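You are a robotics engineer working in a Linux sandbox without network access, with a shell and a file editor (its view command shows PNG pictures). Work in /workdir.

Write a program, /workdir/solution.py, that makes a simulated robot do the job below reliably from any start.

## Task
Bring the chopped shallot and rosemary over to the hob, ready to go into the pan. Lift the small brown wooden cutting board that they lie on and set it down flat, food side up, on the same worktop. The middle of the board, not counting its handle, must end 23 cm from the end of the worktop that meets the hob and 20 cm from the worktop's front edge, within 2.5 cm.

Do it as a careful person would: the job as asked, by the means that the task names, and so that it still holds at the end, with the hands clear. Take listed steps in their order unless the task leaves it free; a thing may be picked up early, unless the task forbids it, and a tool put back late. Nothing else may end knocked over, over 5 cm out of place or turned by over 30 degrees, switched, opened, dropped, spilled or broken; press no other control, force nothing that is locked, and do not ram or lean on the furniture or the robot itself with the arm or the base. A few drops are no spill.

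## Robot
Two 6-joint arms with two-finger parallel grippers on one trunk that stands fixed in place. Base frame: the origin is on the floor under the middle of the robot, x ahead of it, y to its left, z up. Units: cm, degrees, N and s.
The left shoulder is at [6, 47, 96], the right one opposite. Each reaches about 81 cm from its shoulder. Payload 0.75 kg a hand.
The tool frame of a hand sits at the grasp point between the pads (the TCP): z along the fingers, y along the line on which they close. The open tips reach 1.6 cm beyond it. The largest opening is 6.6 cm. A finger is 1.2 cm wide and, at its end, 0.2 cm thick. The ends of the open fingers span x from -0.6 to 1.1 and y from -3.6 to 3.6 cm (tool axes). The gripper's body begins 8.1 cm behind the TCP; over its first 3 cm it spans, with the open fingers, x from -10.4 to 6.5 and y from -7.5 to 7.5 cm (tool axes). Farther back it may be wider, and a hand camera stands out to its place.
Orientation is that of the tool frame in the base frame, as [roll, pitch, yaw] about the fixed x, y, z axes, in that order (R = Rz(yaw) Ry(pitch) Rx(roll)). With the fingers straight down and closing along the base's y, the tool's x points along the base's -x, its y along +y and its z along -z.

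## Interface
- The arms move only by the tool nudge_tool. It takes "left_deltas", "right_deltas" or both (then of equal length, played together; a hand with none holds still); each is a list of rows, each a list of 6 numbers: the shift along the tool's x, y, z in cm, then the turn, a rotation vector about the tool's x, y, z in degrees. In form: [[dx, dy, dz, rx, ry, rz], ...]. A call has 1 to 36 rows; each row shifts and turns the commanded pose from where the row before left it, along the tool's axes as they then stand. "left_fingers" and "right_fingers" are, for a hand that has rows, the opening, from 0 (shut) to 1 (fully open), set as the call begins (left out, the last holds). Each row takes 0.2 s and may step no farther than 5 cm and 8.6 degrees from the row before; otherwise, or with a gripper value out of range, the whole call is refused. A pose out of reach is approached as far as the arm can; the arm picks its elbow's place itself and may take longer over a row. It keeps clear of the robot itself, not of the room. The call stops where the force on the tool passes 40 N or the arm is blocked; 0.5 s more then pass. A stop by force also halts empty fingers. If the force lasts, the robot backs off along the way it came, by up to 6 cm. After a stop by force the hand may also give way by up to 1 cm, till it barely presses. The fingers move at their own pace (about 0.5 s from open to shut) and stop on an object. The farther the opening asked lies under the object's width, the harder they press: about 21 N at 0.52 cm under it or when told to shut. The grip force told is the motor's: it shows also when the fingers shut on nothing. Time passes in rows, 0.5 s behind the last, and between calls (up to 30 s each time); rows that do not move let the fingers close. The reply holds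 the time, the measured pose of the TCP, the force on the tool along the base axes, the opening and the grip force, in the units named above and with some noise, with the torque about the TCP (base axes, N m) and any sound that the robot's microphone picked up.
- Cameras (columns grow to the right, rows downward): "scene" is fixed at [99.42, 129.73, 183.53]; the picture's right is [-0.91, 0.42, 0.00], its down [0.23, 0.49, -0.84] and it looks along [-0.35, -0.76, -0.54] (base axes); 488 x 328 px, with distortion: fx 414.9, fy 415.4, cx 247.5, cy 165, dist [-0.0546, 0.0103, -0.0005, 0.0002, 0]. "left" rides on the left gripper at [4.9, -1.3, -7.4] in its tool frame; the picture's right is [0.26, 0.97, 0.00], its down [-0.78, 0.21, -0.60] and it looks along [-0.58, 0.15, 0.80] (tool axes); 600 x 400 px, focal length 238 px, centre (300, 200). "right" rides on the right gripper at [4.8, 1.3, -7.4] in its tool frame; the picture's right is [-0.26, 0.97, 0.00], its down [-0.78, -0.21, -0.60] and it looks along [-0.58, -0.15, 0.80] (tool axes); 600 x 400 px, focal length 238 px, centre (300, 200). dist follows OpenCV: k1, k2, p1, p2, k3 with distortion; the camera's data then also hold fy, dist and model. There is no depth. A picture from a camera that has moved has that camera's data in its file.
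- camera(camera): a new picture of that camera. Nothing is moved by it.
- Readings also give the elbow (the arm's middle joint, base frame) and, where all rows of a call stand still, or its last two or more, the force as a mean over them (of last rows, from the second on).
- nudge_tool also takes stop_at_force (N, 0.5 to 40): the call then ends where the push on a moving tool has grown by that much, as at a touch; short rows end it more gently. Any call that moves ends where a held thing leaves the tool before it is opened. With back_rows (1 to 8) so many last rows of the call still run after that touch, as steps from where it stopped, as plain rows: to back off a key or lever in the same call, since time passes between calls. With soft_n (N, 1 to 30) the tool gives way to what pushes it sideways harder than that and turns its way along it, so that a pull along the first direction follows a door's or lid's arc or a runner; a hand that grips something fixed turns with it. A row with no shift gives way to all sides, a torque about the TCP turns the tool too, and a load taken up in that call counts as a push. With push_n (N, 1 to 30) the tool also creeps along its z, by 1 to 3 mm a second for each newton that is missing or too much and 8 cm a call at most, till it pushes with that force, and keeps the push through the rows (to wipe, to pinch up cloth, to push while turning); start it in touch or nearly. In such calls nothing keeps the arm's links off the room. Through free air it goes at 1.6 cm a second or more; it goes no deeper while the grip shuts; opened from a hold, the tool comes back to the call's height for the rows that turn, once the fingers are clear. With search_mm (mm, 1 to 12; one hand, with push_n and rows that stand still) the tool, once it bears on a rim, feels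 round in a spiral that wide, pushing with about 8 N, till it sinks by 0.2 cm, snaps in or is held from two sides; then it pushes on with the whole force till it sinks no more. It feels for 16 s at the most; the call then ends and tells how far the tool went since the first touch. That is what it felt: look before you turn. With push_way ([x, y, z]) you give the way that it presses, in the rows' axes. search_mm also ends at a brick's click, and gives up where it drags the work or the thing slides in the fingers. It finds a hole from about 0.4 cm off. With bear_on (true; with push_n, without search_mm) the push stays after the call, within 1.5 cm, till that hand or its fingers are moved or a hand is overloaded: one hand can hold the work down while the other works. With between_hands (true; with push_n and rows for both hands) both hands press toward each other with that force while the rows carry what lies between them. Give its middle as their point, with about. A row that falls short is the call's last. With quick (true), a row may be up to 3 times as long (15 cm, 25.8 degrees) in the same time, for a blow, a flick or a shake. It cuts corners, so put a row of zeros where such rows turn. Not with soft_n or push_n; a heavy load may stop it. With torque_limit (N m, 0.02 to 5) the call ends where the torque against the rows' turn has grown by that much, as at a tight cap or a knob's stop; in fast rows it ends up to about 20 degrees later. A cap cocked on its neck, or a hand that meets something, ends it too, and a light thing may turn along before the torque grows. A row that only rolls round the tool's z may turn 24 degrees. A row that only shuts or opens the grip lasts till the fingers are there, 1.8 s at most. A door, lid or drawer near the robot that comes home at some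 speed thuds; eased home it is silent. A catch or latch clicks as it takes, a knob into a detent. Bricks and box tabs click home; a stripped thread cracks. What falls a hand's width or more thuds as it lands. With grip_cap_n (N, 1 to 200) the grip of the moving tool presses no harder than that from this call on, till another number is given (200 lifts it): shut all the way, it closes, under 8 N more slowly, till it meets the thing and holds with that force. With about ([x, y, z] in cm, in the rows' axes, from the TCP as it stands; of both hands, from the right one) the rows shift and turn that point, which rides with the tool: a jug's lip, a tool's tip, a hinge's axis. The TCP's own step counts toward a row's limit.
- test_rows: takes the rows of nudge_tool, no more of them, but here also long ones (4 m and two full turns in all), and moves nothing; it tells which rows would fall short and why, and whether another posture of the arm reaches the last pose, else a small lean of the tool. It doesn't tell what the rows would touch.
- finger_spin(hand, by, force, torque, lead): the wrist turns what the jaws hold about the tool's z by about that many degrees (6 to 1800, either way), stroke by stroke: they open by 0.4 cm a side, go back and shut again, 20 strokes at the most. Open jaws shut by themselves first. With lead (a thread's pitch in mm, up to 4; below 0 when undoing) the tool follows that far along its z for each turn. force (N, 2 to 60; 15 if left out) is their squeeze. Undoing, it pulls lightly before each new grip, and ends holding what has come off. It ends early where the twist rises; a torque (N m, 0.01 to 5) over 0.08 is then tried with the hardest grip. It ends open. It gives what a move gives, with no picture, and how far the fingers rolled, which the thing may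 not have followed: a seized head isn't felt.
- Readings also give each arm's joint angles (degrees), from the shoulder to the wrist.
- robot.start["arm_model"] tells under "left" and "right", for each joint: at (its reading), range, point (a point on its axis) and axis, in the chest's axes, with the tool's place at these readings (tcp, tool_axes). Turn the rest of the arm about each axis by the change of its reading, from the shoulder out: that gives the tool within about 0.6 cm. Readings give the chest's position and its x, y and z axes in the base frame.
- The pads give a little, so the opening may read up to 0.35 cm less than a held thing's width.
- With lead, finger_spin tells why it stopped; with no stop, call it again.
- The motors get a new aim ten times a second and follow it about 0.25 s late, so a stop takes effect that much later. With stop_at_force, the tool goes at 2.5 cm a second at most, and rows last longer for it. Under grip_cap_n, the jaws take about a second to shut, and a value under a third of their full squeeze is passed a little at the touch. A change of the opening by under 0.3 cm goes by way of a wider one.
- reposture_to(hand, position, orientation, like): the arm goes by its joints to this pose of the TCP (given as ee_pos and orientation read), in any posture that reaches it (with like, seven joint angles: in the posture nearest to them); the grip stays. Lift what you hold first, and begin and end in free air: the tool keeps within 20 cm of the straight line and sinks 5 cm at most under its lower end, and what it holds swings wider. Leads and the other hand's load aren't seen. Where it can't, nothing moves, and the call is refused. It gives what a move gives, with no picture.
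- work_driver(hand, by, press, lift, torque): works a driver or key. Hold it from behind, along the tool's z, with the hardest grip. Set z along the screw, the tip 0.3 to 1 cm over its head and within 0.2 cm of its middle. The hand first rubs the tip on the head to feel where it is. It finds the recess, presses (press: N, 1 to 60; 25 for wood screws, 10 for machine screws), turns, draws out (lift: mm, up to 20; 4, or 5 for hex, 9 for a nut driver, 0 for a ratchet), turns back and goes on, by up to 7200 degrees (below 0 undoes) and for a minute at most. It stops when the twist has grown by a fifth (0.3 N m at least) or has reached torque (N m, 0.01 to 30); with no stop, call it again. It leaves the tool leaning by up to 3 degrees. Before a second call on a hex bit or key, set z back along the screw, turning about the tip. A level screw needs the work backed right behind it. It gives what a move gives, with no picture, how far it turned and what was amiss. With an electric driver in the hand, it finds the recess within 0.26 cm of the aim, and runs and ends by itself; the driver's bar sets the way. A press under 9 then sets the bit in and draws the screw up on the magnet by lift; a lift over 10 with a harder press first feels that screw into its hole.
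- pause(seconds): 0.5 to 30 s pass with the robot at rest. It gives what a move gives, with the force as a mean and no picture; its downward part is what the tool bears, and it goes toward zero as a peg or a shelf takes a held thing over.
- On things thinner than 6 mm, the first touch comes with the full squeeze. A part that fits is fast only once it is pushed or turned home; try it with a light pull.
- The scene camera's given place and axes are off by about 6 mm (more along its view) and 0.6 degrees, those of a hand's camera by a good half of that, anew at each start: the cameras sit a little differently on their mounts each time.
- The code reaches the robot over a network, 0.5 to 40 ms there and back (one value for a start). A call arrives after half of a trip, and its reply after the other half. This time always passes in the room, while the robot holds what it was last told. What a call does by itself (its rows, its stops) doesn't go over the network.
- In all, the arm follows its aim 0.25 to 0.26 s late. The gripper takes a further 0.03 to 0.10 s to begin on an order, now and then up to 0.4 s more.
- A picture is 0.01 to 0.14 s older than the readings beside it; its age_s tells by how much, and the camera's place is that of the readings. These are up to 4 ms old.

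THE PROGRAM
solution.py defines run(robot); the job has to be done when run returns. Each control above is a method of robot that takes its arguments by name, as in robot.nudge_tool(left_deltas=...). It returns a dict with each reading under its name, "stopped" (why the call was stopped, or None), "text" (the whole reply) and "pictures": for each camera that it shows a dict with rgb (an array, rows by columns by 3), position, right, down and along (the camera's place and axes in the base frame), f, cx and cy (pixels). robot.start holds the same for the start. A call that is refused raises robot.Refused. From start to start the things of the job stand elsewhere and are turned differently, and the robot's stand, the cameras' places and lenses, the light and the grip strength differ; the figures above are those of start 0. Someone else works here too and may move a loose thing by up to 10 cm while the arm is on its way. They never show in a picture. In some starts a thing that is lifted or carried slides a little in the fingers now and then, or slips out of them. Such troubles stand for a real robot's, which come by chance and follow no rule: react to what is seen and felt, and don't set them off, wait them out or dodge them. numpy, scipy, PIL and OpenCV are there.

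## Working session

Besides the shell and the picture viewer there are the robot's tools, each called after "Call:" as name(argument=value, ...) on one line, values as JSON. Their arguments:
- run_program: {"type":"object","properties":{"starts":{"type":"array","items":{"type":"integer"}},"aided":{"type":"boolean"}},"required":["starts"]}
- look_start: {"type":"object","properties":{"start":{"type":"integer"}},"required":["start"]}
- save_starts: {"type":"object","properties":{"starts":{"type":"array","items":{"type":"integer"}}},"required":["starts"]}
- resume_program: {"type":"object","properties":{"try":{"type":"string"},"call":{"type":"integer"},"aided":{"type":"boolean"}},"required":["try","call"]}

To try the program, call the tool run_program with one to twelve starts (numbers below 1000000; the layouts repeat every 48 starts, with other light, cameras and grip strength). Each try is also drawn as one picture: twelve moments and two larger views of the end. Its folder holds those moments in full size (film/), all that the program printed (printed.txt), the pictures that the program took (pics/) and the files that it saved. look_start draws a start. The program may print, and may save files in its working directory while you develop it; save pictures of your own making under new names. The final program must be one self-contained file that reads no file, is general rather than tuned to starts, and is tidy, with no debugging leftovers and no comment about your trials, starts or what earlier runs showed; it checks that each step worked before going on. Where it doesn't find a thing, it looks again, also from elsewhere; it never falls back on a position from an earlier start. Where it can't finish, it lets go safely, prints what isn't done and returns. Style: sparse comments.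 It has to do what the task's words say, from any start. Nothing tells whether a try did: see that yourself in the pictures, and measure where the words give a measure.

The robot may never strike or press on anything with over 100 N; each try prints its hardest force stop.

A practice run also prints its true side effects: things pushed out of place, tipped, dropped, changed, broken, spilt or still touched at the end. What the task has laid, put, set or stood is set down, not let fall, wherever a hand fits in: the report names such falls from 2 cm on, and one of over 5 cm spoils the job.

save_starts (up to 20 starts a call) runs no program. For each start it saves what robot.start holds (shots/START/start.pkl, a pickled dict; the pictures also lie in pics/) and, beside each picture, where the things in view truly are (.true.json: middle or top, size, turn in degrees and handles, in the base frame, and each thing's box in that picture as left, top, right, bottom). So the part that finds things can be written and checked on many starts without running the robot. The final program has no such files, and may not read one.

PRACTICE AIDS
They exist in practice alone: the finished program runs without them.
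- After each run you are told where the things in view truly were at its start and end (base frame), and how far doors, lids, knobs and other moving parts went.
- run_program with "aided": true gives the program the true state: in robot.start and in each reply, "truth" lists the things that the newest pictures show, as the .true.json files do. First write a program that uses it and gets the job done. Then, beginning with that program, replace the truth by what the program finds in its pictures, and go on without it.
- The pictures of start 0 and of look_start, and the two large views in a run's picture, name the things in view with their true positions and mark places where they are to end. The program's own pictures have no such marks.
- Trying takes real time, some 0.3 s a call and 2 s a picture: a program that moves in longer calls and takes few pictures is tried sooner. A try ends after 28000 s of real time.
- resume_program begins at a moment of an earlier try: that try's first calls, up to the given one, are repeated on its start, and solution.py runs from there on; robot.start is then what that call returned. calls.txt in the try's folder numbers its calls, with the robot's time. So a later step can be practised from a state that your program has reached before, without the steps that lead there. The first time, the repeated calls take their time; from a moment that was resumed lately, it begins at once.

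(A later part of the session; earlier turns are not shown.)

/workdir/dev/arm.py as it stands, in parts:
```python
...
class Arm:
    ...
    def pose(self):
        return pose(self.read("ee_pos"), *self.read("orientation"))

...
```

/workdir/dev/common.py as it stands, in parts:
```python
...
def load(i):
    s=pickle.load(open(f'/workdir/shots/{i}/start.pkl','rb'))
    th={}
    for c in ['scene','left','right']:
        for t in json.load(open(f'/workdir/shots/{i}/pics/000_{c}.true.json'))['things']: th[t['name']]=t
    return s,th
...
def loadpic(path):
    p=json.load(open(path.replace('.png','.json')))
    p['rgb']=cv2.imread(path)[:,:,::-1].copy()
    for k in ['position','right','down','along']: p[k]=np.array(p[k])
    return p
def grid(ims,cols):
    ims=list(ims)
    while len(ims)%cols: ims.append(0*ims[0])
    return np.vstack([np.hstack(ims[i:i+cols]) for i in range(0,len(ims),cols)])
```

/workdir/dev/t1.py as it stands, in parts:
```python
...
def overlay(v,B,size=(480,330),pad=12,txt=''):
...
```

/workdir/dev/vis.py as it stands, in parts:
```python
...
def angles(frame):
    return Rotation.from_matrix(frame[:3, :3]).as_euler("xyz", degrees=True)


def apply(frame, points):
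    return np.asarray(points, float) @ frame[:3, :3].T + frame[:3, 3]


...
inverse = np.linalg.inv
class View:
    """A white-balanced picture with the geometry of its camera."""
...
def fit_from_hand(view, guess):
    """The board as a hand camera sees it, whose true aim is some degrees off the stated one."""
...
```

Call:
run_program(starts=[10,12,16,18], aided=true)

```text
start 10: the program ran to its end; ended at 166 s after 115 calls; force stops 0; side effects: none; picture: runs/014_start10/film.png
truly, at the start (base frame, cm): small cutting board middle [57.2, 19.1, 92.2], turned 0.0 degrees; stove-side worktop top [66.0, -18.0, 91.4], turned -90.0 degrees
truly, at the end (base frame, cm): small cutting board middle [57.1, 18.7, 92.2], turned 4.0 degrees; stove-side worktop top [66.0, -18.0, 91.4], turned -90.0 degrees; baking top drawer middle [67.1, 44.0, 77.4], slid to 0.0 (shut 0.0, open 42.0)
truly, parts that move: cutlery drawer slides from 0 (shut) to 420 (open) mm: 0 at the start, 0 to 0 on the way, 0 at the end; baking top drawer slides from 0 (shut) to 420 (open) mm: 0 at the start, 0 to 0 on the way, 0 at the end
32 -0.4 q0.65 F33 fz11 (d9.0 h-0.0 s31 f0.0 g4.35) (d9.2 h-0.9 s10 f2.9 g4.35) fails at 19
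45 -0.4 q0.34 F32 fz22 (d8.3 h0.6 s43 f0.0 g4.47) (d8.2 h0.3 s7 f1.0 g4.39) fails at 19
60 -0.4 q0.26 F33 fz14 (d9.9 h0.1 s59 f0.0 g4.45) (d10.0 h-0.1 s6 f0.0 g4.39)
24 -0.4 q0.59 F33 fz10 (d9.2 h-0.0 s23 f0.0 g4.39) (d9.4 h-1.1 s9 f3.2 g4.39) fails at 19
45 0.3 q0.59 F33 fz1 (d9.1 h0.2 s45 f0.0 g4.39) (d9.2 h-0.1 s13 f3.2 g4.39) fails at 19
32 0.3 q0.59 F33 fz4 (d9.2 h0.3 s32 f0.0 g4.38) (d9.3 h0.2 s13 f3.1 g4.38) fails at 19

start 12: the program ran to its end; ended at 164 s after 113 calls; force stops 0; side effects: none; picture: runs/014_start12/film.png
truly, at the start (base frame, cm): small cutting board middle [52.4, 21.0, 92.2], turned 0.0 degrees; stove-side worktop top [61.0, -18.0, 91.4], turned -90.0 degrees
truly, at the end (base frame, cm): small cutting board middle [52.2, 21.0, 92.2], turned -1.0 degrees; stove-side worktop top [61.0, -18.0, 91.4], turned -90.0 degrees; baking top drawer middle [62.1, 44.0, 77.4], slid to 0.0 (shut 0.0, open 42.0)
truly, parts that move: baking top drawer slides from 0 (shut) to 420 (open) mm: 0 at the start, 0 to 0 on the way, 0 at the end; cutlery drawer slides from 0 (shut) to 420 (open) mm: 0 at the start, 0 to 0 on the way, 0 at the end
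32 -0.4 q0.71 F33 fz15 (d9.4 h0.2 s31 f0.0 g4.38) (d9.6 h-0.4 s10 f2.9 g4.37) fails at 19
STOP nd): the held thing left the tool; the comman
45 -0.4 q0.64 F34 fz13 (d9.2 h0.0 s44 f0.0 g4.38) LOST
60 -0.4 q0.69 F32 fz10 (d9.1 h0.0 s59 f0.0 g4.39) (d9.6 h-0.3 s11 f2.9 g4.39) fails at 19
24 -0.4 q0.68 F33 fz16 (d9.6 h0.2 s23 f0.0 g4.36) (d9.7 h-0.9 s8 f3.1 g4.35) fails at 19
45 0.3 q0.68 F33 fz0 (d9.3 h0.2 s45 f0.0 g4.36) (d9.6 h0.3 s13 f3.0 g4.36) fails at 19
32 0.3 q0.69 F33 fz4 (d9.4 h0.3 s32 f0.0 g4.41) (d9.6 h0.2 s13 f3.0 g4.40) fails at 19

start 16: the program crashed; ended at 15 s after 6 calls; force stops 1, the hardest at 41 N; side effects: none; picture: runs/014_start16/film.png
truly, at the start (base frame, cm): small cutting board middle [57.6, 15.5, 92.2], turned 0.0 degrees; stove-side worktop top [66.0, -18.0, 91.4], turned -90.0 degrees
truly, at the end (base frame, cm): small cutting board middle [57.6, 15.5, 92.2], turned 0.0 degrees; stove-side worktop top [66.0, -18.0, 91.4], turned -90.0 degrees; baking top drawer middle [67.1, 44.0, 77.4], slid to 0.0 (shut 0.0, open 42.0)
truly, parts that move: cutlery drawer slides from 0 (shut) to 420 (open) mm: 0 at the start, 0 to 0 on the way, 0 at the end; baking top drawer slides from 0 (shut) to 420 (open) mm: 0 at the start, 0 to 0 on the way, 0 at the end
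STOP nd): the force on the tool passed its limit a
Traceback (most recent call last):
  File "solution.py", line 335, in run
    for back,up in ((-1.5,0.1),(-0.6,0),(0,0)): L.move(L.allowing_for_sag(B@pose((back,0,up))@grasp),step=0.4)
                                                ~~~~~~^^^^^^^^^^^^^^^^^^^^^^^^^^^^^^^^^^^^^^^^^^^^^^^^^^^^^^^^
  File "solution.py", line 288, in move
    raise RuntimeError(self.read('joint angles'))
RuntimeError: [55.3, 19.2, 0.0, 108.8, -80.8, 49.1, 107.0]

start 18: the program crashed; ended at 17 s after 7 calls; force stops 1, the hardest at 40 N; side effects: none; picture: runs/014_start18/film.png
truly, at the start (base frame, cm): small cutting board middle [52.1, 19.5, 92.2], turned 0.0 degrees; stove-side worktop top [61.0, -18.0, 91.4], turned -90.0 degrees
truly, at the end (base frame, cm): small cutting board middle [52.1, 19.5, 92.2], turned 0.0 degrees; stove-side worktop top [61.0, -18.0, 91.4], turned -90.0 degrees; baking top drawer middle [62.1, 44.0, 77.4], slid to 0.0 (shut 0.0, open 42.0)
truly, parts that move: cutlery drawer slides from 0 (shut) to 420 (open) mm: 0 at the start, 0 to 0 on the way, 0 at the end; baking top drawer slides from 0 (shut) to 420 (open) mm: 0 at the start, 0 to 0 on the way, 0 at the end
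STOP nd): the force on the tool passed its limit a
Traceback (most recent call last):
  File "solution.py", line 335, in run
    for back,up in ((-1.5,0.1),(-0.6,0),(0,0)): L.move(L.allowing_for_sag(B@pose((back,0,up))@grasp),step=0.4)
                                                ~~~~~~^^^^^^^^^^^^^^^^^^^^^^^^^^^^^^^^^^^^^^^^^^^^^^^^^^^^^^^^
  File "solution.py", line 288, in move
    raise RuntimeError(self.read('joint angles'))
RuntimeError: [58.2, 9.3, 0.0, 125.0, -81.5, 46.7, 123.3]
```

```bash
cd /workdir && ls . dev runs && cat dev/vis.py dev/arm.py dev/e9.py
```

```text
.:
dev
pics
runs
shots
solution.py
start0

dev:
arm.py
common.py
e1.py
e2.py
e3.py
e4.py
e5.py
e6.py
e7.py
e8.py
e9.py
lib.py
m_scene.png
mont.py
o.png
p.sh
r1.py
r2.py
side.py
t1.py
t2.py
tab.py
vis.py

runs:
004_start23
005_start0
006_start0
007_start0
008_start0
009_start0
010_start0
011_start0
012_start0
013_start0
014_start10
014_start12
014_start16
014_start18
import cv2
import numpy as np
from scipy import ndimage
from scipy.optimize import least_squares
from scipy.spatial.transform import Rotation

# Board frame: origin on the top face in the middle of the blade, x away from the handle.
THICKNESS = 1.7
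FAR_END, SHOULDER, NECK, HANDLE_END = 14.0, -12.7, -14.9, -25.0
HALF_WIDTH, HALF_HANDLE = 10.0, 2.2
HALF_OUTLINE = [(HANDLE_END, -HALF_HANDLE), (NECK, -HALF_HANDLE),
                (SHOULDER, -HALF_WIDTH), (FAR_END, -HALF_WIDTH)]
OUTLINE = np.array(HALF_OUTLINE + [(x, -y) for x, y in HALF_OUTLINE[::-1]])
WORKTOP = 91.4
BOARD_TOP = WORKTOP + THICKNESS
UP = np.array([0.0, 0.0, 1.0])
RESTING = (3, 3, 1.5, 0.5, 0.5, 5)


def pose(position=(0, 0, 0), roll=0.0, pitch=0.0, yaw=0.0):
    result = np.eye(4)
    result[:3, :3] = Rotation.from_euler("xyz", [roll, pitch, yaw], degrees=True).as_matrix()
    result[:3, 3] = position
    return result


def angles(frame):
    return Rotation.from_matrix(frame[:3, :3]).as_euler("xyz", degrees=True)


def apply(frame, points):
    return np.asarray(points, float) @ frame[:3, :3].T + frame[:3, 3]


def unit(vectors):
    return vectors / np.maximum(np.linalg.norm(vectors, axis=-1, keepdims=True), 1e-9)


def ramp(values, low, high):
    return np.clip((values - low) / (high - low), 0, 1)


inverse = np.linalg.inv


class View:
    """A white-balanced picture with the geometry of its camera."""

    def __init__(self, name, picture):
        self.name = name
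        self.pose = pose(picture["position"])
        axes = np.column_stack([picture["right"], picture["down"], picture["along"]])
        self.pose[:3, :3] = Rotation.from_matrix(axes).as_matrix()
        self.focal = np.array([picture["f"], picture.get("fy", picture["f"])])
        self.centre = np.array([picture["cx"], picture["cy"]]) - 0.5
        self.dist = picture.get("dist", np.zeros(5))
        rgb = np.asarray(picture["rgb"], np.float32)
        self.clear = np.ones(rgb.shape[:2], np.float32)
        if name != "scene":
            self.mask_fingers()
        self.rgb = rgb / self.colour_cast(rgb)
        self.grey = self.rgb.mean(axis=2)
        red, green, blue = np.moveaxis(cv2.GaussianBlur(self.rgb, (0, 0), 0.7), 2, 0)
        level = (red + green + blue) / 3 + 10
        self.warmth = red - blue
        hue = (green - blue) / np.maximum(self.warmth, 8)
        self.wood = ramp(self.warmth / level, 0.1, 0.42) * ramp(hue, 0.1, 0.36) * ramp(hue, 0.85, 0.6)
        self.purple = ramp((np.minimum(red, blue) - green) / level, 0.02, 0.12) * ramp(level, 50, 80)

    def mask_fingers(self):
        fingers = [[(0, 132), (230, 122), (232, 160), (100, 400), (0, 400)],
                   [(358, 190), (376, 158), (600, 265), (600, 400), (388, 400)]]
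        cv2.fillPoly(self.clear, [np.array(finger) for finger in fingers], 0)
        if self.name == "right":
            self.clear = self.clear[:, ::-1].copy()

    def colour_cast(self, rgb):
        pixels = cv2.blur(rgb, (5, 5))[self.clear > 0][::7]
        level = pixels.mean(axis=1, keepdims=True)
        tints = (pixels / np.maximum(level, 1))[(level[:, 0] > 40) & (level[:, 0] < 220)]
        cast = np.ones(3, np.float32)
        for reach in (0.16, 0.1):
            near = np.abs(tints - cast).max(axis=1) < reach
            if near.sum() > 200:
                cast = np.median(tints[near], axis=0)
        return cast

    def project(self, points):
        local = apply(inverse(self.pose), points)
        depth = np.maximum(local[..., 2], 0.5)
        x, y = np.clip(local[..., 0] / depth, -2, 2), np.clip(local[..., 1] / depth, -2, 2)
        k1, k2, p1, p2, k3 = self.dist
        r2 = x * x + y * y
        gain = 1 + r2 * (k1 + r2 * (k2 + r2 * k3))
        bent = np.stack([x * gain + 2 * p1 * x * y + p2 * (r2 + 2 * x * x),
                         y * gain + p1 * (r2 + 2 * y * y) + 2 * p2 * x * y], axis=-1)
        return bent * self.focal + self.centre

    @staticmethod
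    def sample(image, pixels):
        return ndimage.map_coordinates(image, [pixels[..., 1], pixels[..., 0]], order=1, mode="constant")

    def plan(self, image, xs, ys, height):
        """The image as seen from above on a level plane, indexed [x, y]."""
        x, y = np.meshgrid(xs, ys, indexing="ij")
        return self.sample(image, self.project(np.stack([x, y, np.full_like(x, height)], axis=-1)))


def outline_pieces():
    """Short straight pieces of the top face's rim, as points, with their outward normals."""
    points, normals = [], []
    corners = np.column_stack([OUTLINE, np.zeros(len(OUTLINE))])
    for start, end in zip(corners, np.roll(corners, -1, axis=0)):
        length, way = np.linalg.norm(end - start), unit(end - start)
        count = max(2, round((length - 2) / 1.6))
        for steps in np.linspace(1, length - 1, 6 * count).reshape(count, 6):
            points.append(start + steps[:, None] * way)
            normals.append(np.cross(way, UP))
    return np.array(points), np.array(normals)


RIM, RIM_NORMALS = outline_pieces()


def falls(view, image, pixels, across, offsets):
    """How much the image falls across each piece of a line, at each offset from it."""
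    grid = pixels[:, :, None] + offsets[:, None] * across[:, None, None]
    profile = view.sample(image, grid).mean(axis=1)
    seen = ndimage.minimum_filter1d(view.sample(view.clear, grid).min(axis=1), 9, axis=1) > 0.99
    return -7 * ndimage.gaussian_filter1d(profile, 1.6, axis=1, order=1, mode="nearest") * seen, seen


def match_rim(view, board, reach):
    """Looks for the board's rim within reach (pixels) of where this pose puts it."""
    eye = apply(inverse(board), view.pose[:3, 3])
    side_shows = np.sum((eye - RIM[:, 0]) * RIM_NORMALS, axis=1) > 0
    upper = RIM - 0.1 * UP
    outer = upper - (THICKNESS - 0.2) * side_shows[:, None, None] * UP
    top, edge = view.project(apply(board, upper)), view.project(apply(board, outer))
    along = unit(edge[:, -1] - edge[:, 0])
    across = np.column_stack([-along[:, 1], along[:, 0]])
    offsets = np.arange(-reach - 2, reach + 2.1, 0.5)
    wood, seen = falls(view, view.wood, edge, across, offsets)
    warmth = sum(falls(view, view.warmth, line, across, offsets)[0] for line in (top, edge)) / 2
    typical = max(np.percentile(view.sample(view.warmth, view.project(apply(board, 0.7 * RIM))), 75), 15)
    strength = np.tanh(0.7 * wood) + 0.6 * np.tanh(0.7 * warmth / typical)
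    best = np.argmax((strength * np.exp(-0.3 * (offsets / reach) ** 2))[:, 1:-1], axis=1) + 1
    before, peak, after = (strength[np.arange(len(best)), best + k] for k in (-1, 0, 1))
    shift = offsets[best] + np.clip(0.25 * (after - before) / np.maximum(2 * peak - before - after, 1e-6), -0.5, 0.5)
    face = view.project(apply(board, np.column_stack([OUTLINE, np.zeros(len(OUTLINE))]))).astype(np.float32)
    middle = edge.mean(axis=1)
    hidden = side_shows & np.array([cv2.pointPolygonTest(face, tuple(p), True) > 1 for p in middle])
    visible = seen[:, len(offsets) // 2] & ~hidden
    weight = ramp(peak, 0.15, 0.7) * visible
    return outer.mean(axis=1), middle + shift[:, None] * across, across, weight, shift, visible


def fit_board(view, guess, slack, start=None, reaches=(8, 5, 3, 2, 2)):
    """Fits the board's pose to its rim. Slack: cm at the neck, then degrees. Gives (pose, share that fits)."""
    slack = np.asarray(slack, float)
    to_neck, from_neck = guess @ pose((NECK, 0, 0)), pose((-NECK, 0, 0))

    def moved(change):
        return to_neck @ pose(change[:3], *change[3:]) @ from_neck

    change = np.zeros(6) if start is None else start
    for reach in reaches:
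        points, found, across, weight, _, _ = match_rim(view, moved(change), reach)

        def misses(change):
            return np.sum((view.project(apply(moved(change), points)) - found) * across, axis=1)

        change = robust_fit(misses, change, weight, slack, reach)
    _, _, _, weight, shift, visible = match_rim(view, moved(change), 3)
    share = np.sum(weight * np.exp(-0.5 * (shift / 1.2) ** 2)) / max(visible.sum(), 0.5 * len(RIM))
    return moved(change), share


def robust_fit(misses, change, weight, slack, reach):
    for scale in reach * np.array([1.0, 0.6, 0.4, 0.3, 0.3]):
        miss = misses(change)
        slopes = np.column_stack([(misses(change + step) - miss) / 0.01 for step in 0.01 * np.eye(len(change))])
        weighted = slopes.T * weight / (1 + (miss / scale) ** 2) ** 1.5 / (0.3 * reach) ** 2
        change = change - np.linalg.solve(weighted @ slopes + np.diag(slack ** -2.0),
                                          weighted @ miss + change / slack ** 2)
    return change


def spot_board(view):
    """Searches the worktop's level for the board's shape with shallot on it."""
    cell, half = 0.7, 42
    xs, ys = np.arange(-15, 125, cell), np.arange(-100, 100, cell)
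    clear = view.plan(view.clear, xs, ys, BOARD_TOP)
    purple = view.plan(view.purple, xs, ys, BOARD_TOP) * clear
    wood = (np.maximum(view.plan(view.wood, xs, ys, BOARD_TOP), purple) - 0.4) * clear
    candidates = []
    for yaw in range(-180, 180, 4):
        corners = OUTLINE @ pose(yaw=yaw)[:2, :2].T / cell + half
        inside = np.zeros((2 * half + 1, 2 * half + 1), np.float32)
        cv2.fillPoly(inside, [np.round(corners[:, ::-1] * 16).astype(np.int32)], 1, shift=4)
        around = cv2.dilate(inside, np.ones((9, 9))) - inside
        shape = cv2.filter2D(wood, -1, inside / inside.sum() - around / around.sum())
        score = shape * ramp(cv2.filter2D(purple, -1, inside / inside.sum()), 0.005, 0.04)
        i, j = np.unravel_index(np.argmax(score), score.shape)
        candidates.append((score[i, j], xs[i], ys[j], yaw))
    score, x, y, yaw = max(candidates)
    if score < 0.12:
        return None, 0.0
    fits = [fit_board(view, pose((x, y, BOARD_TOP), yaw=yaw + flip) @ pose((shift, 0, 0)), RESTING)
            for flip in (0, 180) for shift in (-2, 0, 2)]
    return max(fits, key=lambda fit: fit[1])


def fit_from_hand(view, guess):
    """The board as a hand camera sees it, whose true aim is some degrees off the stated one."""
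    inner = np.concatenate([RIM[:, 2] - gap * RIM_NORMALS for gap in (0.4, 1.3)])
    outer = np.concatenate([RIM[:, 2] + gap * RIM_NORMALS - 0.8 * UP for gap in (0.8, 2.0)])
    points = np.concatenate([inner, outer])
    signs = np.repeat([1.0, -1.0], len(inner))
    wood = cv2.GaussianBlur((np.maximum(view.wood, view.purple) - 0.5) * view.clear, (0, 0), 1.5)
    seen = inverse(view.pose) @ guess
    local = apply(seen, points)
    spread = np.array([1.5, 1.5, 1.5, 4.5, 4.5, 4.5])
    random = np.random.default_rng(0)
    best = (guess, 0.0)
    for _ in range(3):
        changes = random.normal(size=(1500, 6)) * spread
        for _ in range(8):
            turns = Rotation.from_euler("xyz", changes[:, 3:], degrees=True).as_matrix()
            pixels = view.project(apply(view.pose, local @ turns.transpose(0, 2, 1) + changes[:, None, :3]))
            score = view.sample(wood, pixels) @ signs - 0.3 * np.sum((changes / spread) ** 2, axis=1)
            elite = changes[np.argsort(-score)[:40]]
            changes = random.multivariate_normal(elite[:15].mean(axis=0), np.cov(elite.T), 400)
        rough = view.pose @ pose(elite[0, :3], *elite[0, 3:]) @ seen
        best = max(best, fit_board(view, rough, (2, 2, 2, 5, 5, 5), reaches=(12, 8, 5, 3, 3, 2)), key=lambda fit: fit[1])
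        if best[1] > 0.75:
            break
    return best


def tool_pose(position, slope, yaw):
    """The tool pointing along yaw and slope degrees down, with its fingers closing level."""
    return pose(position, pitch=90 + slope, yaw=yaw)


def turn_between(start, end):
    return Rotation.from_matrix(start[:3, :3].T @ end[:3, :3]).as_rotvec(degrees=True)


def blend(start, end, part):
    result = pose(start[:3, 3] + part * (end[:3, 3] - start[:3, 3]))
    result[:3, :3] = start[:3, :3] @ Rotation.from_rotvec(part * turn_between(start, end), degrees=True).as_matrix()
    return result


class Arm:
    def __init__(self, robot, side):
        self.robot, self.side = robot, side
        self.reply = robot.start
        self.command = self.pose

    def read(self, name):
        return self.reply[f"{self.side}_{name}"]

    @property
    def pose(self):
        return pose(self.read("ee_pos"), *self.read("orientation"))

    def nudge(self, rows, **options):
        self.reply = self.robot.nudge_tool(**{f"{self.side}_deltas": np.asarray(rows, float).tolist()}, **options)
        if self.reply["stopped"]:
            print("STOP", self.reply["stopped"])
            self.command = self.pose
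        return not self.reply["stopped"]

    def move(self, *targets, step=3.0, turn=5.0, **options):
        rows = []
        for target in targets:
            start = self.command
            count = 1 + int(max(np.linalg.norm(target[:3, 3] - start[:3, 3]) / step,
                                np.linalg.norm(turn_between(start, target)) / turn))
            for part in np.arange(1, count + 1) / count:
                ahead = blend(start, target, part)
                rows.append([*(inverse(self.command) @ ahead)[:3, 3], *turn_between(self.command, ahead)])
                self.command = ahead
        ok = all(self.nudge(rows[i:i + 36], **options) for i in range(0, len(rows), 36))
        if not ok or np.linalg.norm(self.pose[:3, 3] - self.command[:3, 3]) > 5 or np.linalg.norm(turn_between(self.pose, self.command)) > 10:
            raise RuntimeError(self.reply['text'])
        return ok

    def allowing_for_sag(self, target):
        aim = pose(target[:3, 3] + self.command[:3, 3] - self.pose[:3, 3])
        aim[:3, :3] = target[:3, :3] @ self.pose[:3, :3].T @ self.command[:3, :3]
        return aim

    def settle(self, target, tolerance=0.12):
        for _ in range(4):
            if np.abs(target[:3, 3] - self.pose[:3, 3]).max() < tolerance:
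                break
            self.move(blend(self.command, self.allowing_for_sag(target), 0.8), step=0.3)

    def fingers(self, opening):
        self.nudge(np.zeros((4, 6)), **{f"{self.side}_fingers": opening})


def look(robot, name):
    return View(name, robot.camera(camera=name)["pictures"][name])


np.set_printoptions(precision=2,suppress=True,linewidth=200)
def truth(r):
    for t in r['truth']:
        if t['name']=='small cutting board': return t
def true_pose(t):
    f,top=t['foot_top_z']
    tilt=np.degrees(np.arcsin(max(0,top-f-1.7)/39))
    return pose(np.array(t['centre'])+[0,0,0.03],pitch=tilt,yaw=t['yaw'])@pose((5.5,0,0.85))
TIP=pose((-0.7,0,-1.6))
def run(robot):
    L=Arm(robot,'left');A=Arm(robot,'right')
    G0=true_pose(truth(robot.start))
    L.move(tool_pose((35,35,112),60,0),G0@tool_pose((-18,0,16),45,0))
    A.move(G0@tool_pose((-23,-25,14),40,70),G0@tool_pose((-22,-14,3.5),8,85))
    for slope,depth,h in ((32,9.8,-0.4),(45,9.8,-0.4),(60,9.8,-0.4),(24,9.8,-0.4),(45,9.8,0.3),(32,9.8,0.3)):
        G=true_pose(truth(L.reply))
        grasp=tool_pose((HANDLE_END+depth,0,0.4-THICKNESS),slope,0)@TIP
        L.move(G@tool_pose((-21,0,8),45,0))
        G=true_pose(truth(L.reply))
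        B,q=fit_from_hand(look(robot,'left'),G)
        C=G@inverse(B)
        def rep():
            t=truth(L.reply);rel=inverse(true_pose(t))@C@L.pose@inverse(TIP)
            return '(d%.1f h%.1f s%.0f f%.1f g%.2f)'%(rel[0,3]-HANDLE_END,rel[2,3]+1.7,np.degrees(np.arcsin(-rel[2,2])),t['foot_top_z'][0]-91.4,L.read('finger_gap'))
        L.move(B@pose((-4.5,0,0.7))@grasp,B@pose((-3,0,0.7))@grasp,step=1.5)
        for back,up in ((-1.5,0.1),(-0.6,0),(0,0)): L.move(L.allowing_for_sag(B@pose((back,0,up))@grasp),step=0.4)
        for k in range(2): L.move(L.allowing_for_sag(B@pose((0,0,h-0.4))@grasp),step=0.3)
        fz=L.read('contact_force')[2]
        L.nudge(np.zeros((4,6)),left_fingers=0,grip_cap_n=200)
        out=['F%.0f fz%.0f'%(L.read('finger_force'),fz),rep()];c0=L.pose;look(robot,'right')
        try:
            L.move(pose((0,0,2))@c0,step=0.5)
            for dz,s in ((2,min(slope,22)),(3,16),(3.5,13.5)):
                L.move(L.allowing_for_sag(pose((0,0,dz))@c0@inverse(TIP)@pose(pitch=s-slope)@TIP),step=0.5,turn=1.5)
            out.append(rep());look(robot,'right')
            c1=G0@inverse(true_pose(truth(L.reply)));c1=pose((G0-true_pose(truth(L.reply)))[:3,3]*[1,1,0])@c0
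            if truth(L.reply)['foot_top_z'][0]>91.6:
                for cap in (19,17,16,15,14,13,12,10):
                    L.nudge(np.zeros((5,6)),left_fingers=0,grip_cap_n=cap)
                    if truth(L.reply)['foot_top_z'][0]<91.6: break
                out.append('fails at %d'%cap)
            L.move(L.allowing_for_sag(pose((0,0,1))@c1@inverse(TIP)@pose(pitch=16-slope)@TIP),pose((0,0,0.5))@c1@inverse(TIP)@pose(pitch=22-slope)@TIP,step=0.5,turn=1.5)
        except RuntimeError: out.append('LOST')
        print(slope,h,'q%.2f'%q,*out)
        L.fingers(1);L.move(pose((-4,0,1))@L.command,step=1)
```

```bash
cd /workdir && cat dev/common.py dev/t1.py dev/r2.py; for r in runs/014_start16 runs/014_start18; do ls $r $r/pics; cat $r/printed.txt | cut -c1-400; cat $r/calls.txt | cut -c1-300; done
```

```text
import pickle,json,numpy as np,cv2
def load(i):
    s=pickle.load(open(f'/workdir/shots/{i}/start.pkl','rb'))
    th={}
    for c in ['scene','left','right']:
        for t in json.load(open(f'/workdir/shots/{i}/pics/000_{c}.true.json'))['things']: th[t['name']]=t
    return s,th
def project(p,P):
    d=np.asarray(P,float)-np.asarray(p['position'])
    z=d@np.asarray(p['along']); x=d@np.asarray(p['right'])/z; y=d@np.asarray(p['down'])/z
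    if p.get('dist') is not None:
        k1,k2,p1,p2,k3=p['dist']; r=x*x+y*y; g=1+r*(k1+r*(k2+r*k3))
        x,y=x*g+2*p1*x*y+p2*(r+2*x*x),y*g+p1*(r+2*y*y)+2*p2*x*y
    uv=np.stack([p['f']*x+p['cx'],p.get('fy',p['f'])*y+p['cy']],-1)
    uv[z<=0]=-1e4
    return uv
def rect(p,z,x0,x1,y0,y1,k):
    X,Y=np.meshgrid(np.arange(x0,x1,1/k),np.arange(y1,y0,-1/k))
    uv=project(p,np.stack([X,Y,0*X+z],-1)).astype(np.float32)-0.5
    return cv2.remap(np.ascontiguousarray(p['rgb'][:,:,::-1]),uv[...,0],uv[...,1],cv2.INTER_CUBIC)
def loadpic(path):
    p=json.load(open(path.replace('.png','.json')))
    p['rgb']=cv2.imread(path)[:,:,::-1].copy()
    for k in ['position','right','down','along']: p[k]=np.array(p[k])
    return p
def grid(ims,cols):
    ims=list(ims)
    while len(ims)%cols: ims.append(0*ims[0])
    return np.vstack([np.hstack(ims[i:i+cols]) for i in range(0,len(ims),cols)])
from common import *
import vis,time,sys
from vis import *
np.set_printoptions(precision=2,suppress=True,linewidth=200)
def overlay(v,B,size=(480,330),pad=12,txt=''):
    top=v.project(apply(B,np.column_stack([vis.OUTLINE,np.zeros(8)])));bot=v.project(apply(B,np.column_stack([vis.OUTLINE,np.zeros(8)-1.7])))
    a=np.clip(np.vstack([top,bot]),-20,620);lo=a.min(0)-pad;hi=a.max(0)+pad;k=min(size[0]/(hi-lo)[0],size[1]/(hi-lo)[1])
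    im=cv2.warpAffine(np.clip(v.rgb[:,:,::-1],0,255).astype('uint8'),np.array([[k,0,-k*lo[0]],[0,k,-k*lo[1]]]),size,flags=cv2.INTER_CUBIC)
    im=(255*(im/255.)**0.75).astype('uint8')
    cv2.polylines(im,[((top-lo)*k*16).astype(np.int32)],True,(0,255,0),1,cv2.LINE_AA,4)
    _,f,_,w,s,vv=match_rim(v,B,3)[:6]
    for p,ww,x in zip(f,w,vv):
        if x: cv2.circle(im,tuple(int(t) for t in (p-lo)*k),2,(0,int(255*ww),255),-1)
    cv2.putText(im,txt,(5,18),0,0.6,(0,255,255),2)
    return im
if __name__=='__main__':
    ims=[];out=[]
    for i in range(60):
        s,th=load(i);c=np.array(th['small cutting board']['centre'])+[5.5,0,0.9]
        t=time.time();v=View('scene',s['pictures']['scene']);B0,sc=spot_board(v)
        B,q=fit_board(v,B0,(3,3,3,5,5,5))
        out.append([i,sc,q,*(B[:3,3]-c),*angles(B),time.time()-t]);ims.append(overlay(v,B,txt=f'{i} {q:.2f}'))
    out=np.array(out);o=np.argsort(out[:,1]);print(out[o[:8]]);print(out.mean(0),out.std(0),out.min(0),out.max(0),sep='\n')
    ims=[ims[k] for k in list(o[:5])+[o[30]]]
    for n in ['005','007','010','012','014','016']:
        v=View('left',loadpic(f'../runs/008_start0/pics/{n}_left.png'));G=pose((52.8,19.8,93.1));t=time.time()
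        B,q=fit_from_hand(v,G);C=G@inverse(B)
        print(n,'%.2f'%q,angles(C),apply(C,v.pose[:3,3])-v.pose[:3,3],time.time()-t);ims.append(overlay(v,B,txt=f'{n} {q:.2f}'))
    cv2.imwrite('o.png',grid(ims,4))
from common import *
ims=[]
for i in [0,1,3,6,13,14,15,17,21,23,28,31,37,39,41,43,44,45,47,48,49,52,56,57]:
    s,th=load(i); w=th['stove-side worktop']['top']; ex,ey=w[0]-21,w[1]-22
    im=rect(s['pictures']['scene'],91.4,ex-15,ex+60,ey-20,ey+80,4)[:400,:300].copy()
    im=(255*(im/255.)**0.75).astype('uint8')
    cv2.line(im,(60,0),(60,20),(0,255,0));cv2.line(im,(0,320),(25,320),(0,255,0));cv2.line(im,(280,320),(300,320),(0,255,0));cv2.circle(im,(60,320),2,(0,255,0))
    cv2.putText(im,str(i),(5,20),0,0.7,(0,255,255),2)
    ims.append(im)
cv2.imwrite('/workdir/dev/o.png',grid(ims,6))
runs/014_start16:
calls.txt
film
film.png
pics
printed.txt
solution.py

runs/014_start16/pics:
000_left.json
000_left.png
000_right.json
000_right.png
000_scene.json
000_scene.png
005_left.json
005_left.png
STOP nd): the force on the tool passed its limit a
Traceback (most recent call last):
  File "solution.py", line 335, in run
    for back,up in ((-1.5,0.1),(-0.6,0),(0,0)): L.move(L.allowing_for_sag(B@pose((back,0,up))@grasp),step=0.4)
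                                                ~~~~~~^^^^^^^^^^^^^^^^^^^^^^^^^^^^^^^^^^^^^^^^^^^^^^^^^^^^^^^^
  File "solution.py", line 288, in move
    raise RuntimeError(self.read('joint angles'))
RuntimeError: [55.3, 19.2, 0.0, 108.8, -80.8, 49.1, 107.0]
1 4.8 s nudge_tool
2 10.4 s nudge_tool
3 11.5 s nudge_tool
4 11.5 s camera
5 13.8 s nudge_tool
6 15.0 s nudge_tool
runs/014_start18:
calls.txt
film
film.png
pics
printed.txt
solution.py

runs/014_start18/pics:
000_left.json
000_left.png
000_right.json
000_right.png
000_scene.json
000_scene.png
005_left.json
005_left.png
STOP nd): the force on the tool passed its limit a
Traceback (most recent call last):
  File "solution.py", line 335, in run
    for back,up in ((-1.5,0.1),(-0.6,0),(0,0)): L.move(L.allowing_for_sag(B@pose((back,0,up))@grasp),step=0.4)
                                                ~~~~~~^^^^^^^^^^^^^^^^^^^^^^^^^^^^^^^^^^^^^^^^^^^^^^^^^^^^^^^^
  File "solution.py", line 288, in move
    raise RuntimeError(self.read('joint angles'))
RuntimeError: [58.2, 9.3, 0.0, 125.0, -81.5, 46.7, 123.3]
1 4.5 s nudge_tool
2 10.0 s nudge_tool
3 11.1 s nudge_tool
4 11.1 s camera
5 13.8 s nudge_tool
6 15.3 s nudge_tool
7 16.6 s nudge_tool
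```

View /workdir/runs/014_start16/film.png

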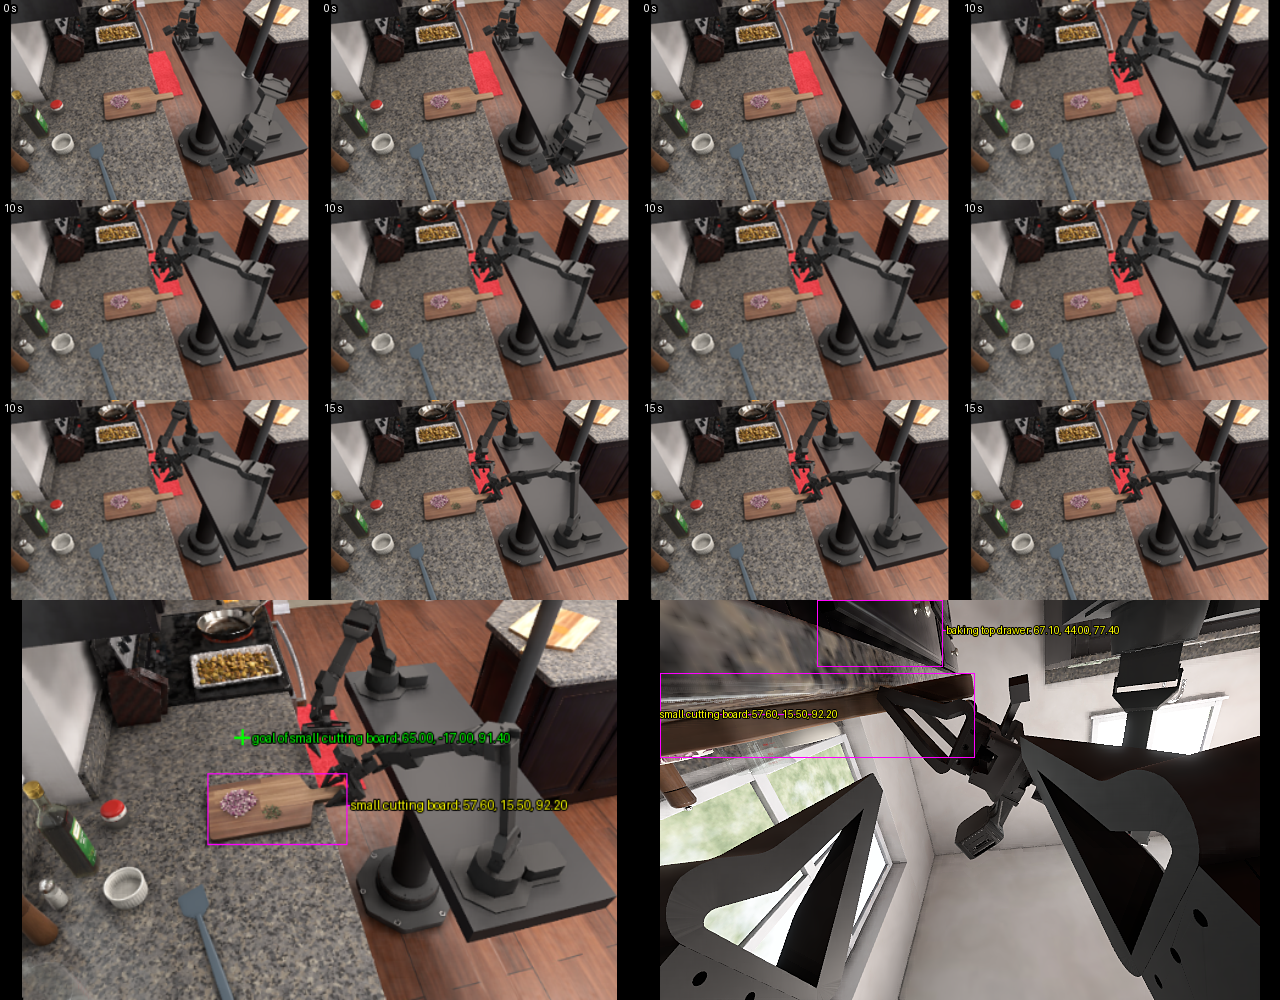

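```bash
cd /workdir/dev && cat > t3.py <<'E'
from t1 import *
ims=[]
for i in (16,18):
    s,th=load(i);c=np.array(th['small cutting board']['centre'])+[5.5,0,0.88]
    G=pose(c)
    v=View('left',loadpic(f'../runs/014_start{i}/pics/005_left.png'))
    B,q=fit_from_hand(v,G);C=G@inverse(B)
    print(i,c,'%.2f'%q,angles(C),apply(C,v.pose[:3,3])-v.pose[:3,3], th['stove-side worktop']['top'])
    ims.append(cv2.imread(f'../runs/014_start{i}/pics/005_left.png'));ims.append(overlay(v,B,size=(600,400),txt=f'{i} {q:.2f}'))
cv2.imwrite('o.png',grid(ims,2))
E
python t3.py
```

```text
16 [63.1  15.5  93.08] 0.68 [-5.99  2.18  0.53] [-1.64  0.29  0.19] [66.0, -18.0, 91.4]
18 [57.6  19.5  93.08] 0.72 [ 1.99 -1.59 -2.55] [-0.04 -0.5   0.25] [61.0, -18.0, 91.4]
```

View /workdir/dev/o.png

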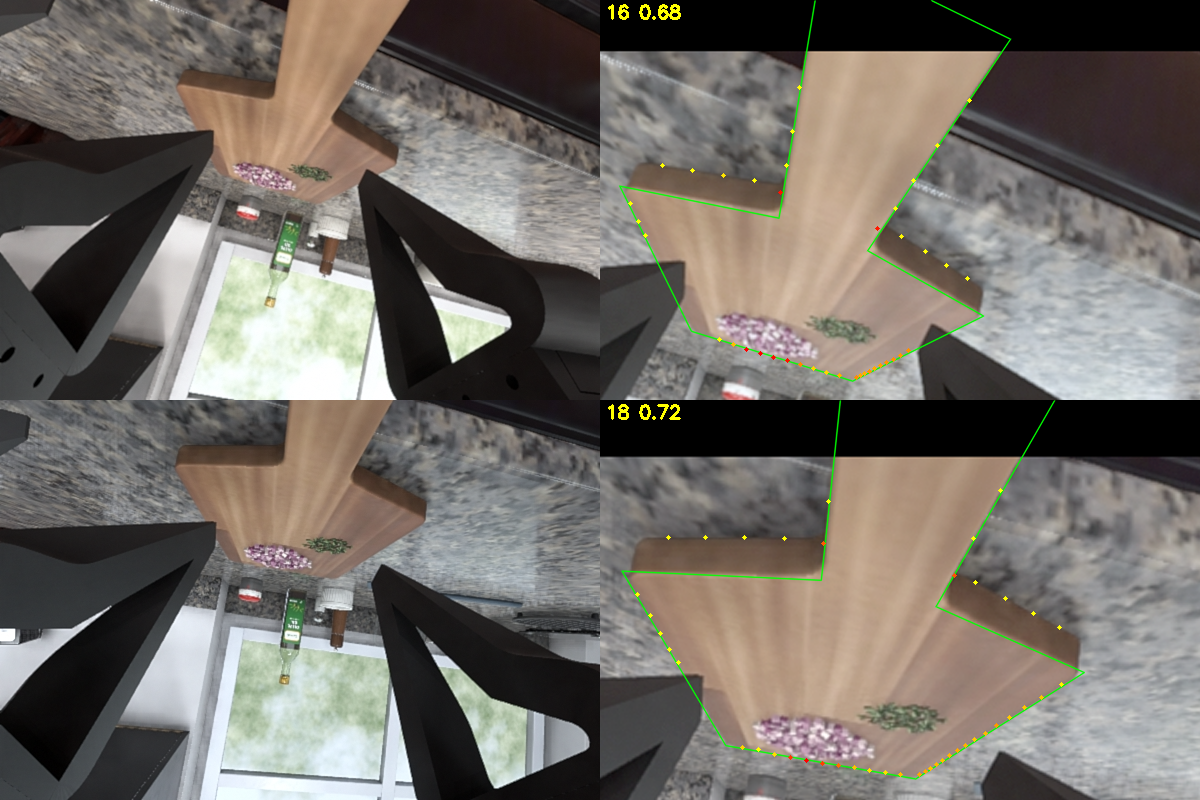

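```bash
cd /workdir && ls runs/014_start16/film runs/014_start18/film; python -c "
import cv2,numpy as np
a=cv2.imread('runs/014_start16/film.png')[600:1000,660:1260];b=cv2.imread('runs/014_start18/film.png')[600:1000,660:1260]
f=lambda i:cv2.resize((255*(i[20:280,130:430]/255.)**0.6).astype('uint8')[::-1,::-1],None,fx=2.6,fy=2.6,interpolation=cv2.INTER_CUBIC)
cv2.imwrite('dev/o.png',np.hstack([f(a),f(b)]))"
```

```text
runs/014_start16/film:
00_0s.png
01_0s.png
02_0s.png
03_10s.png
04_10s.png
05_10s.png
06_10s.png
07_10s.png
08_10s.png
09_15s.png
10_15s.png
11_15s.png

runs/014_start18/film:
00_0s.png
01_0s.png
02_10s.png
03_10s.png
04_10s.png
05_10s.png
06_15s.png
07_15s.png
08_15s.png
09_15s.png
10_17s.png
11_17s.png
```

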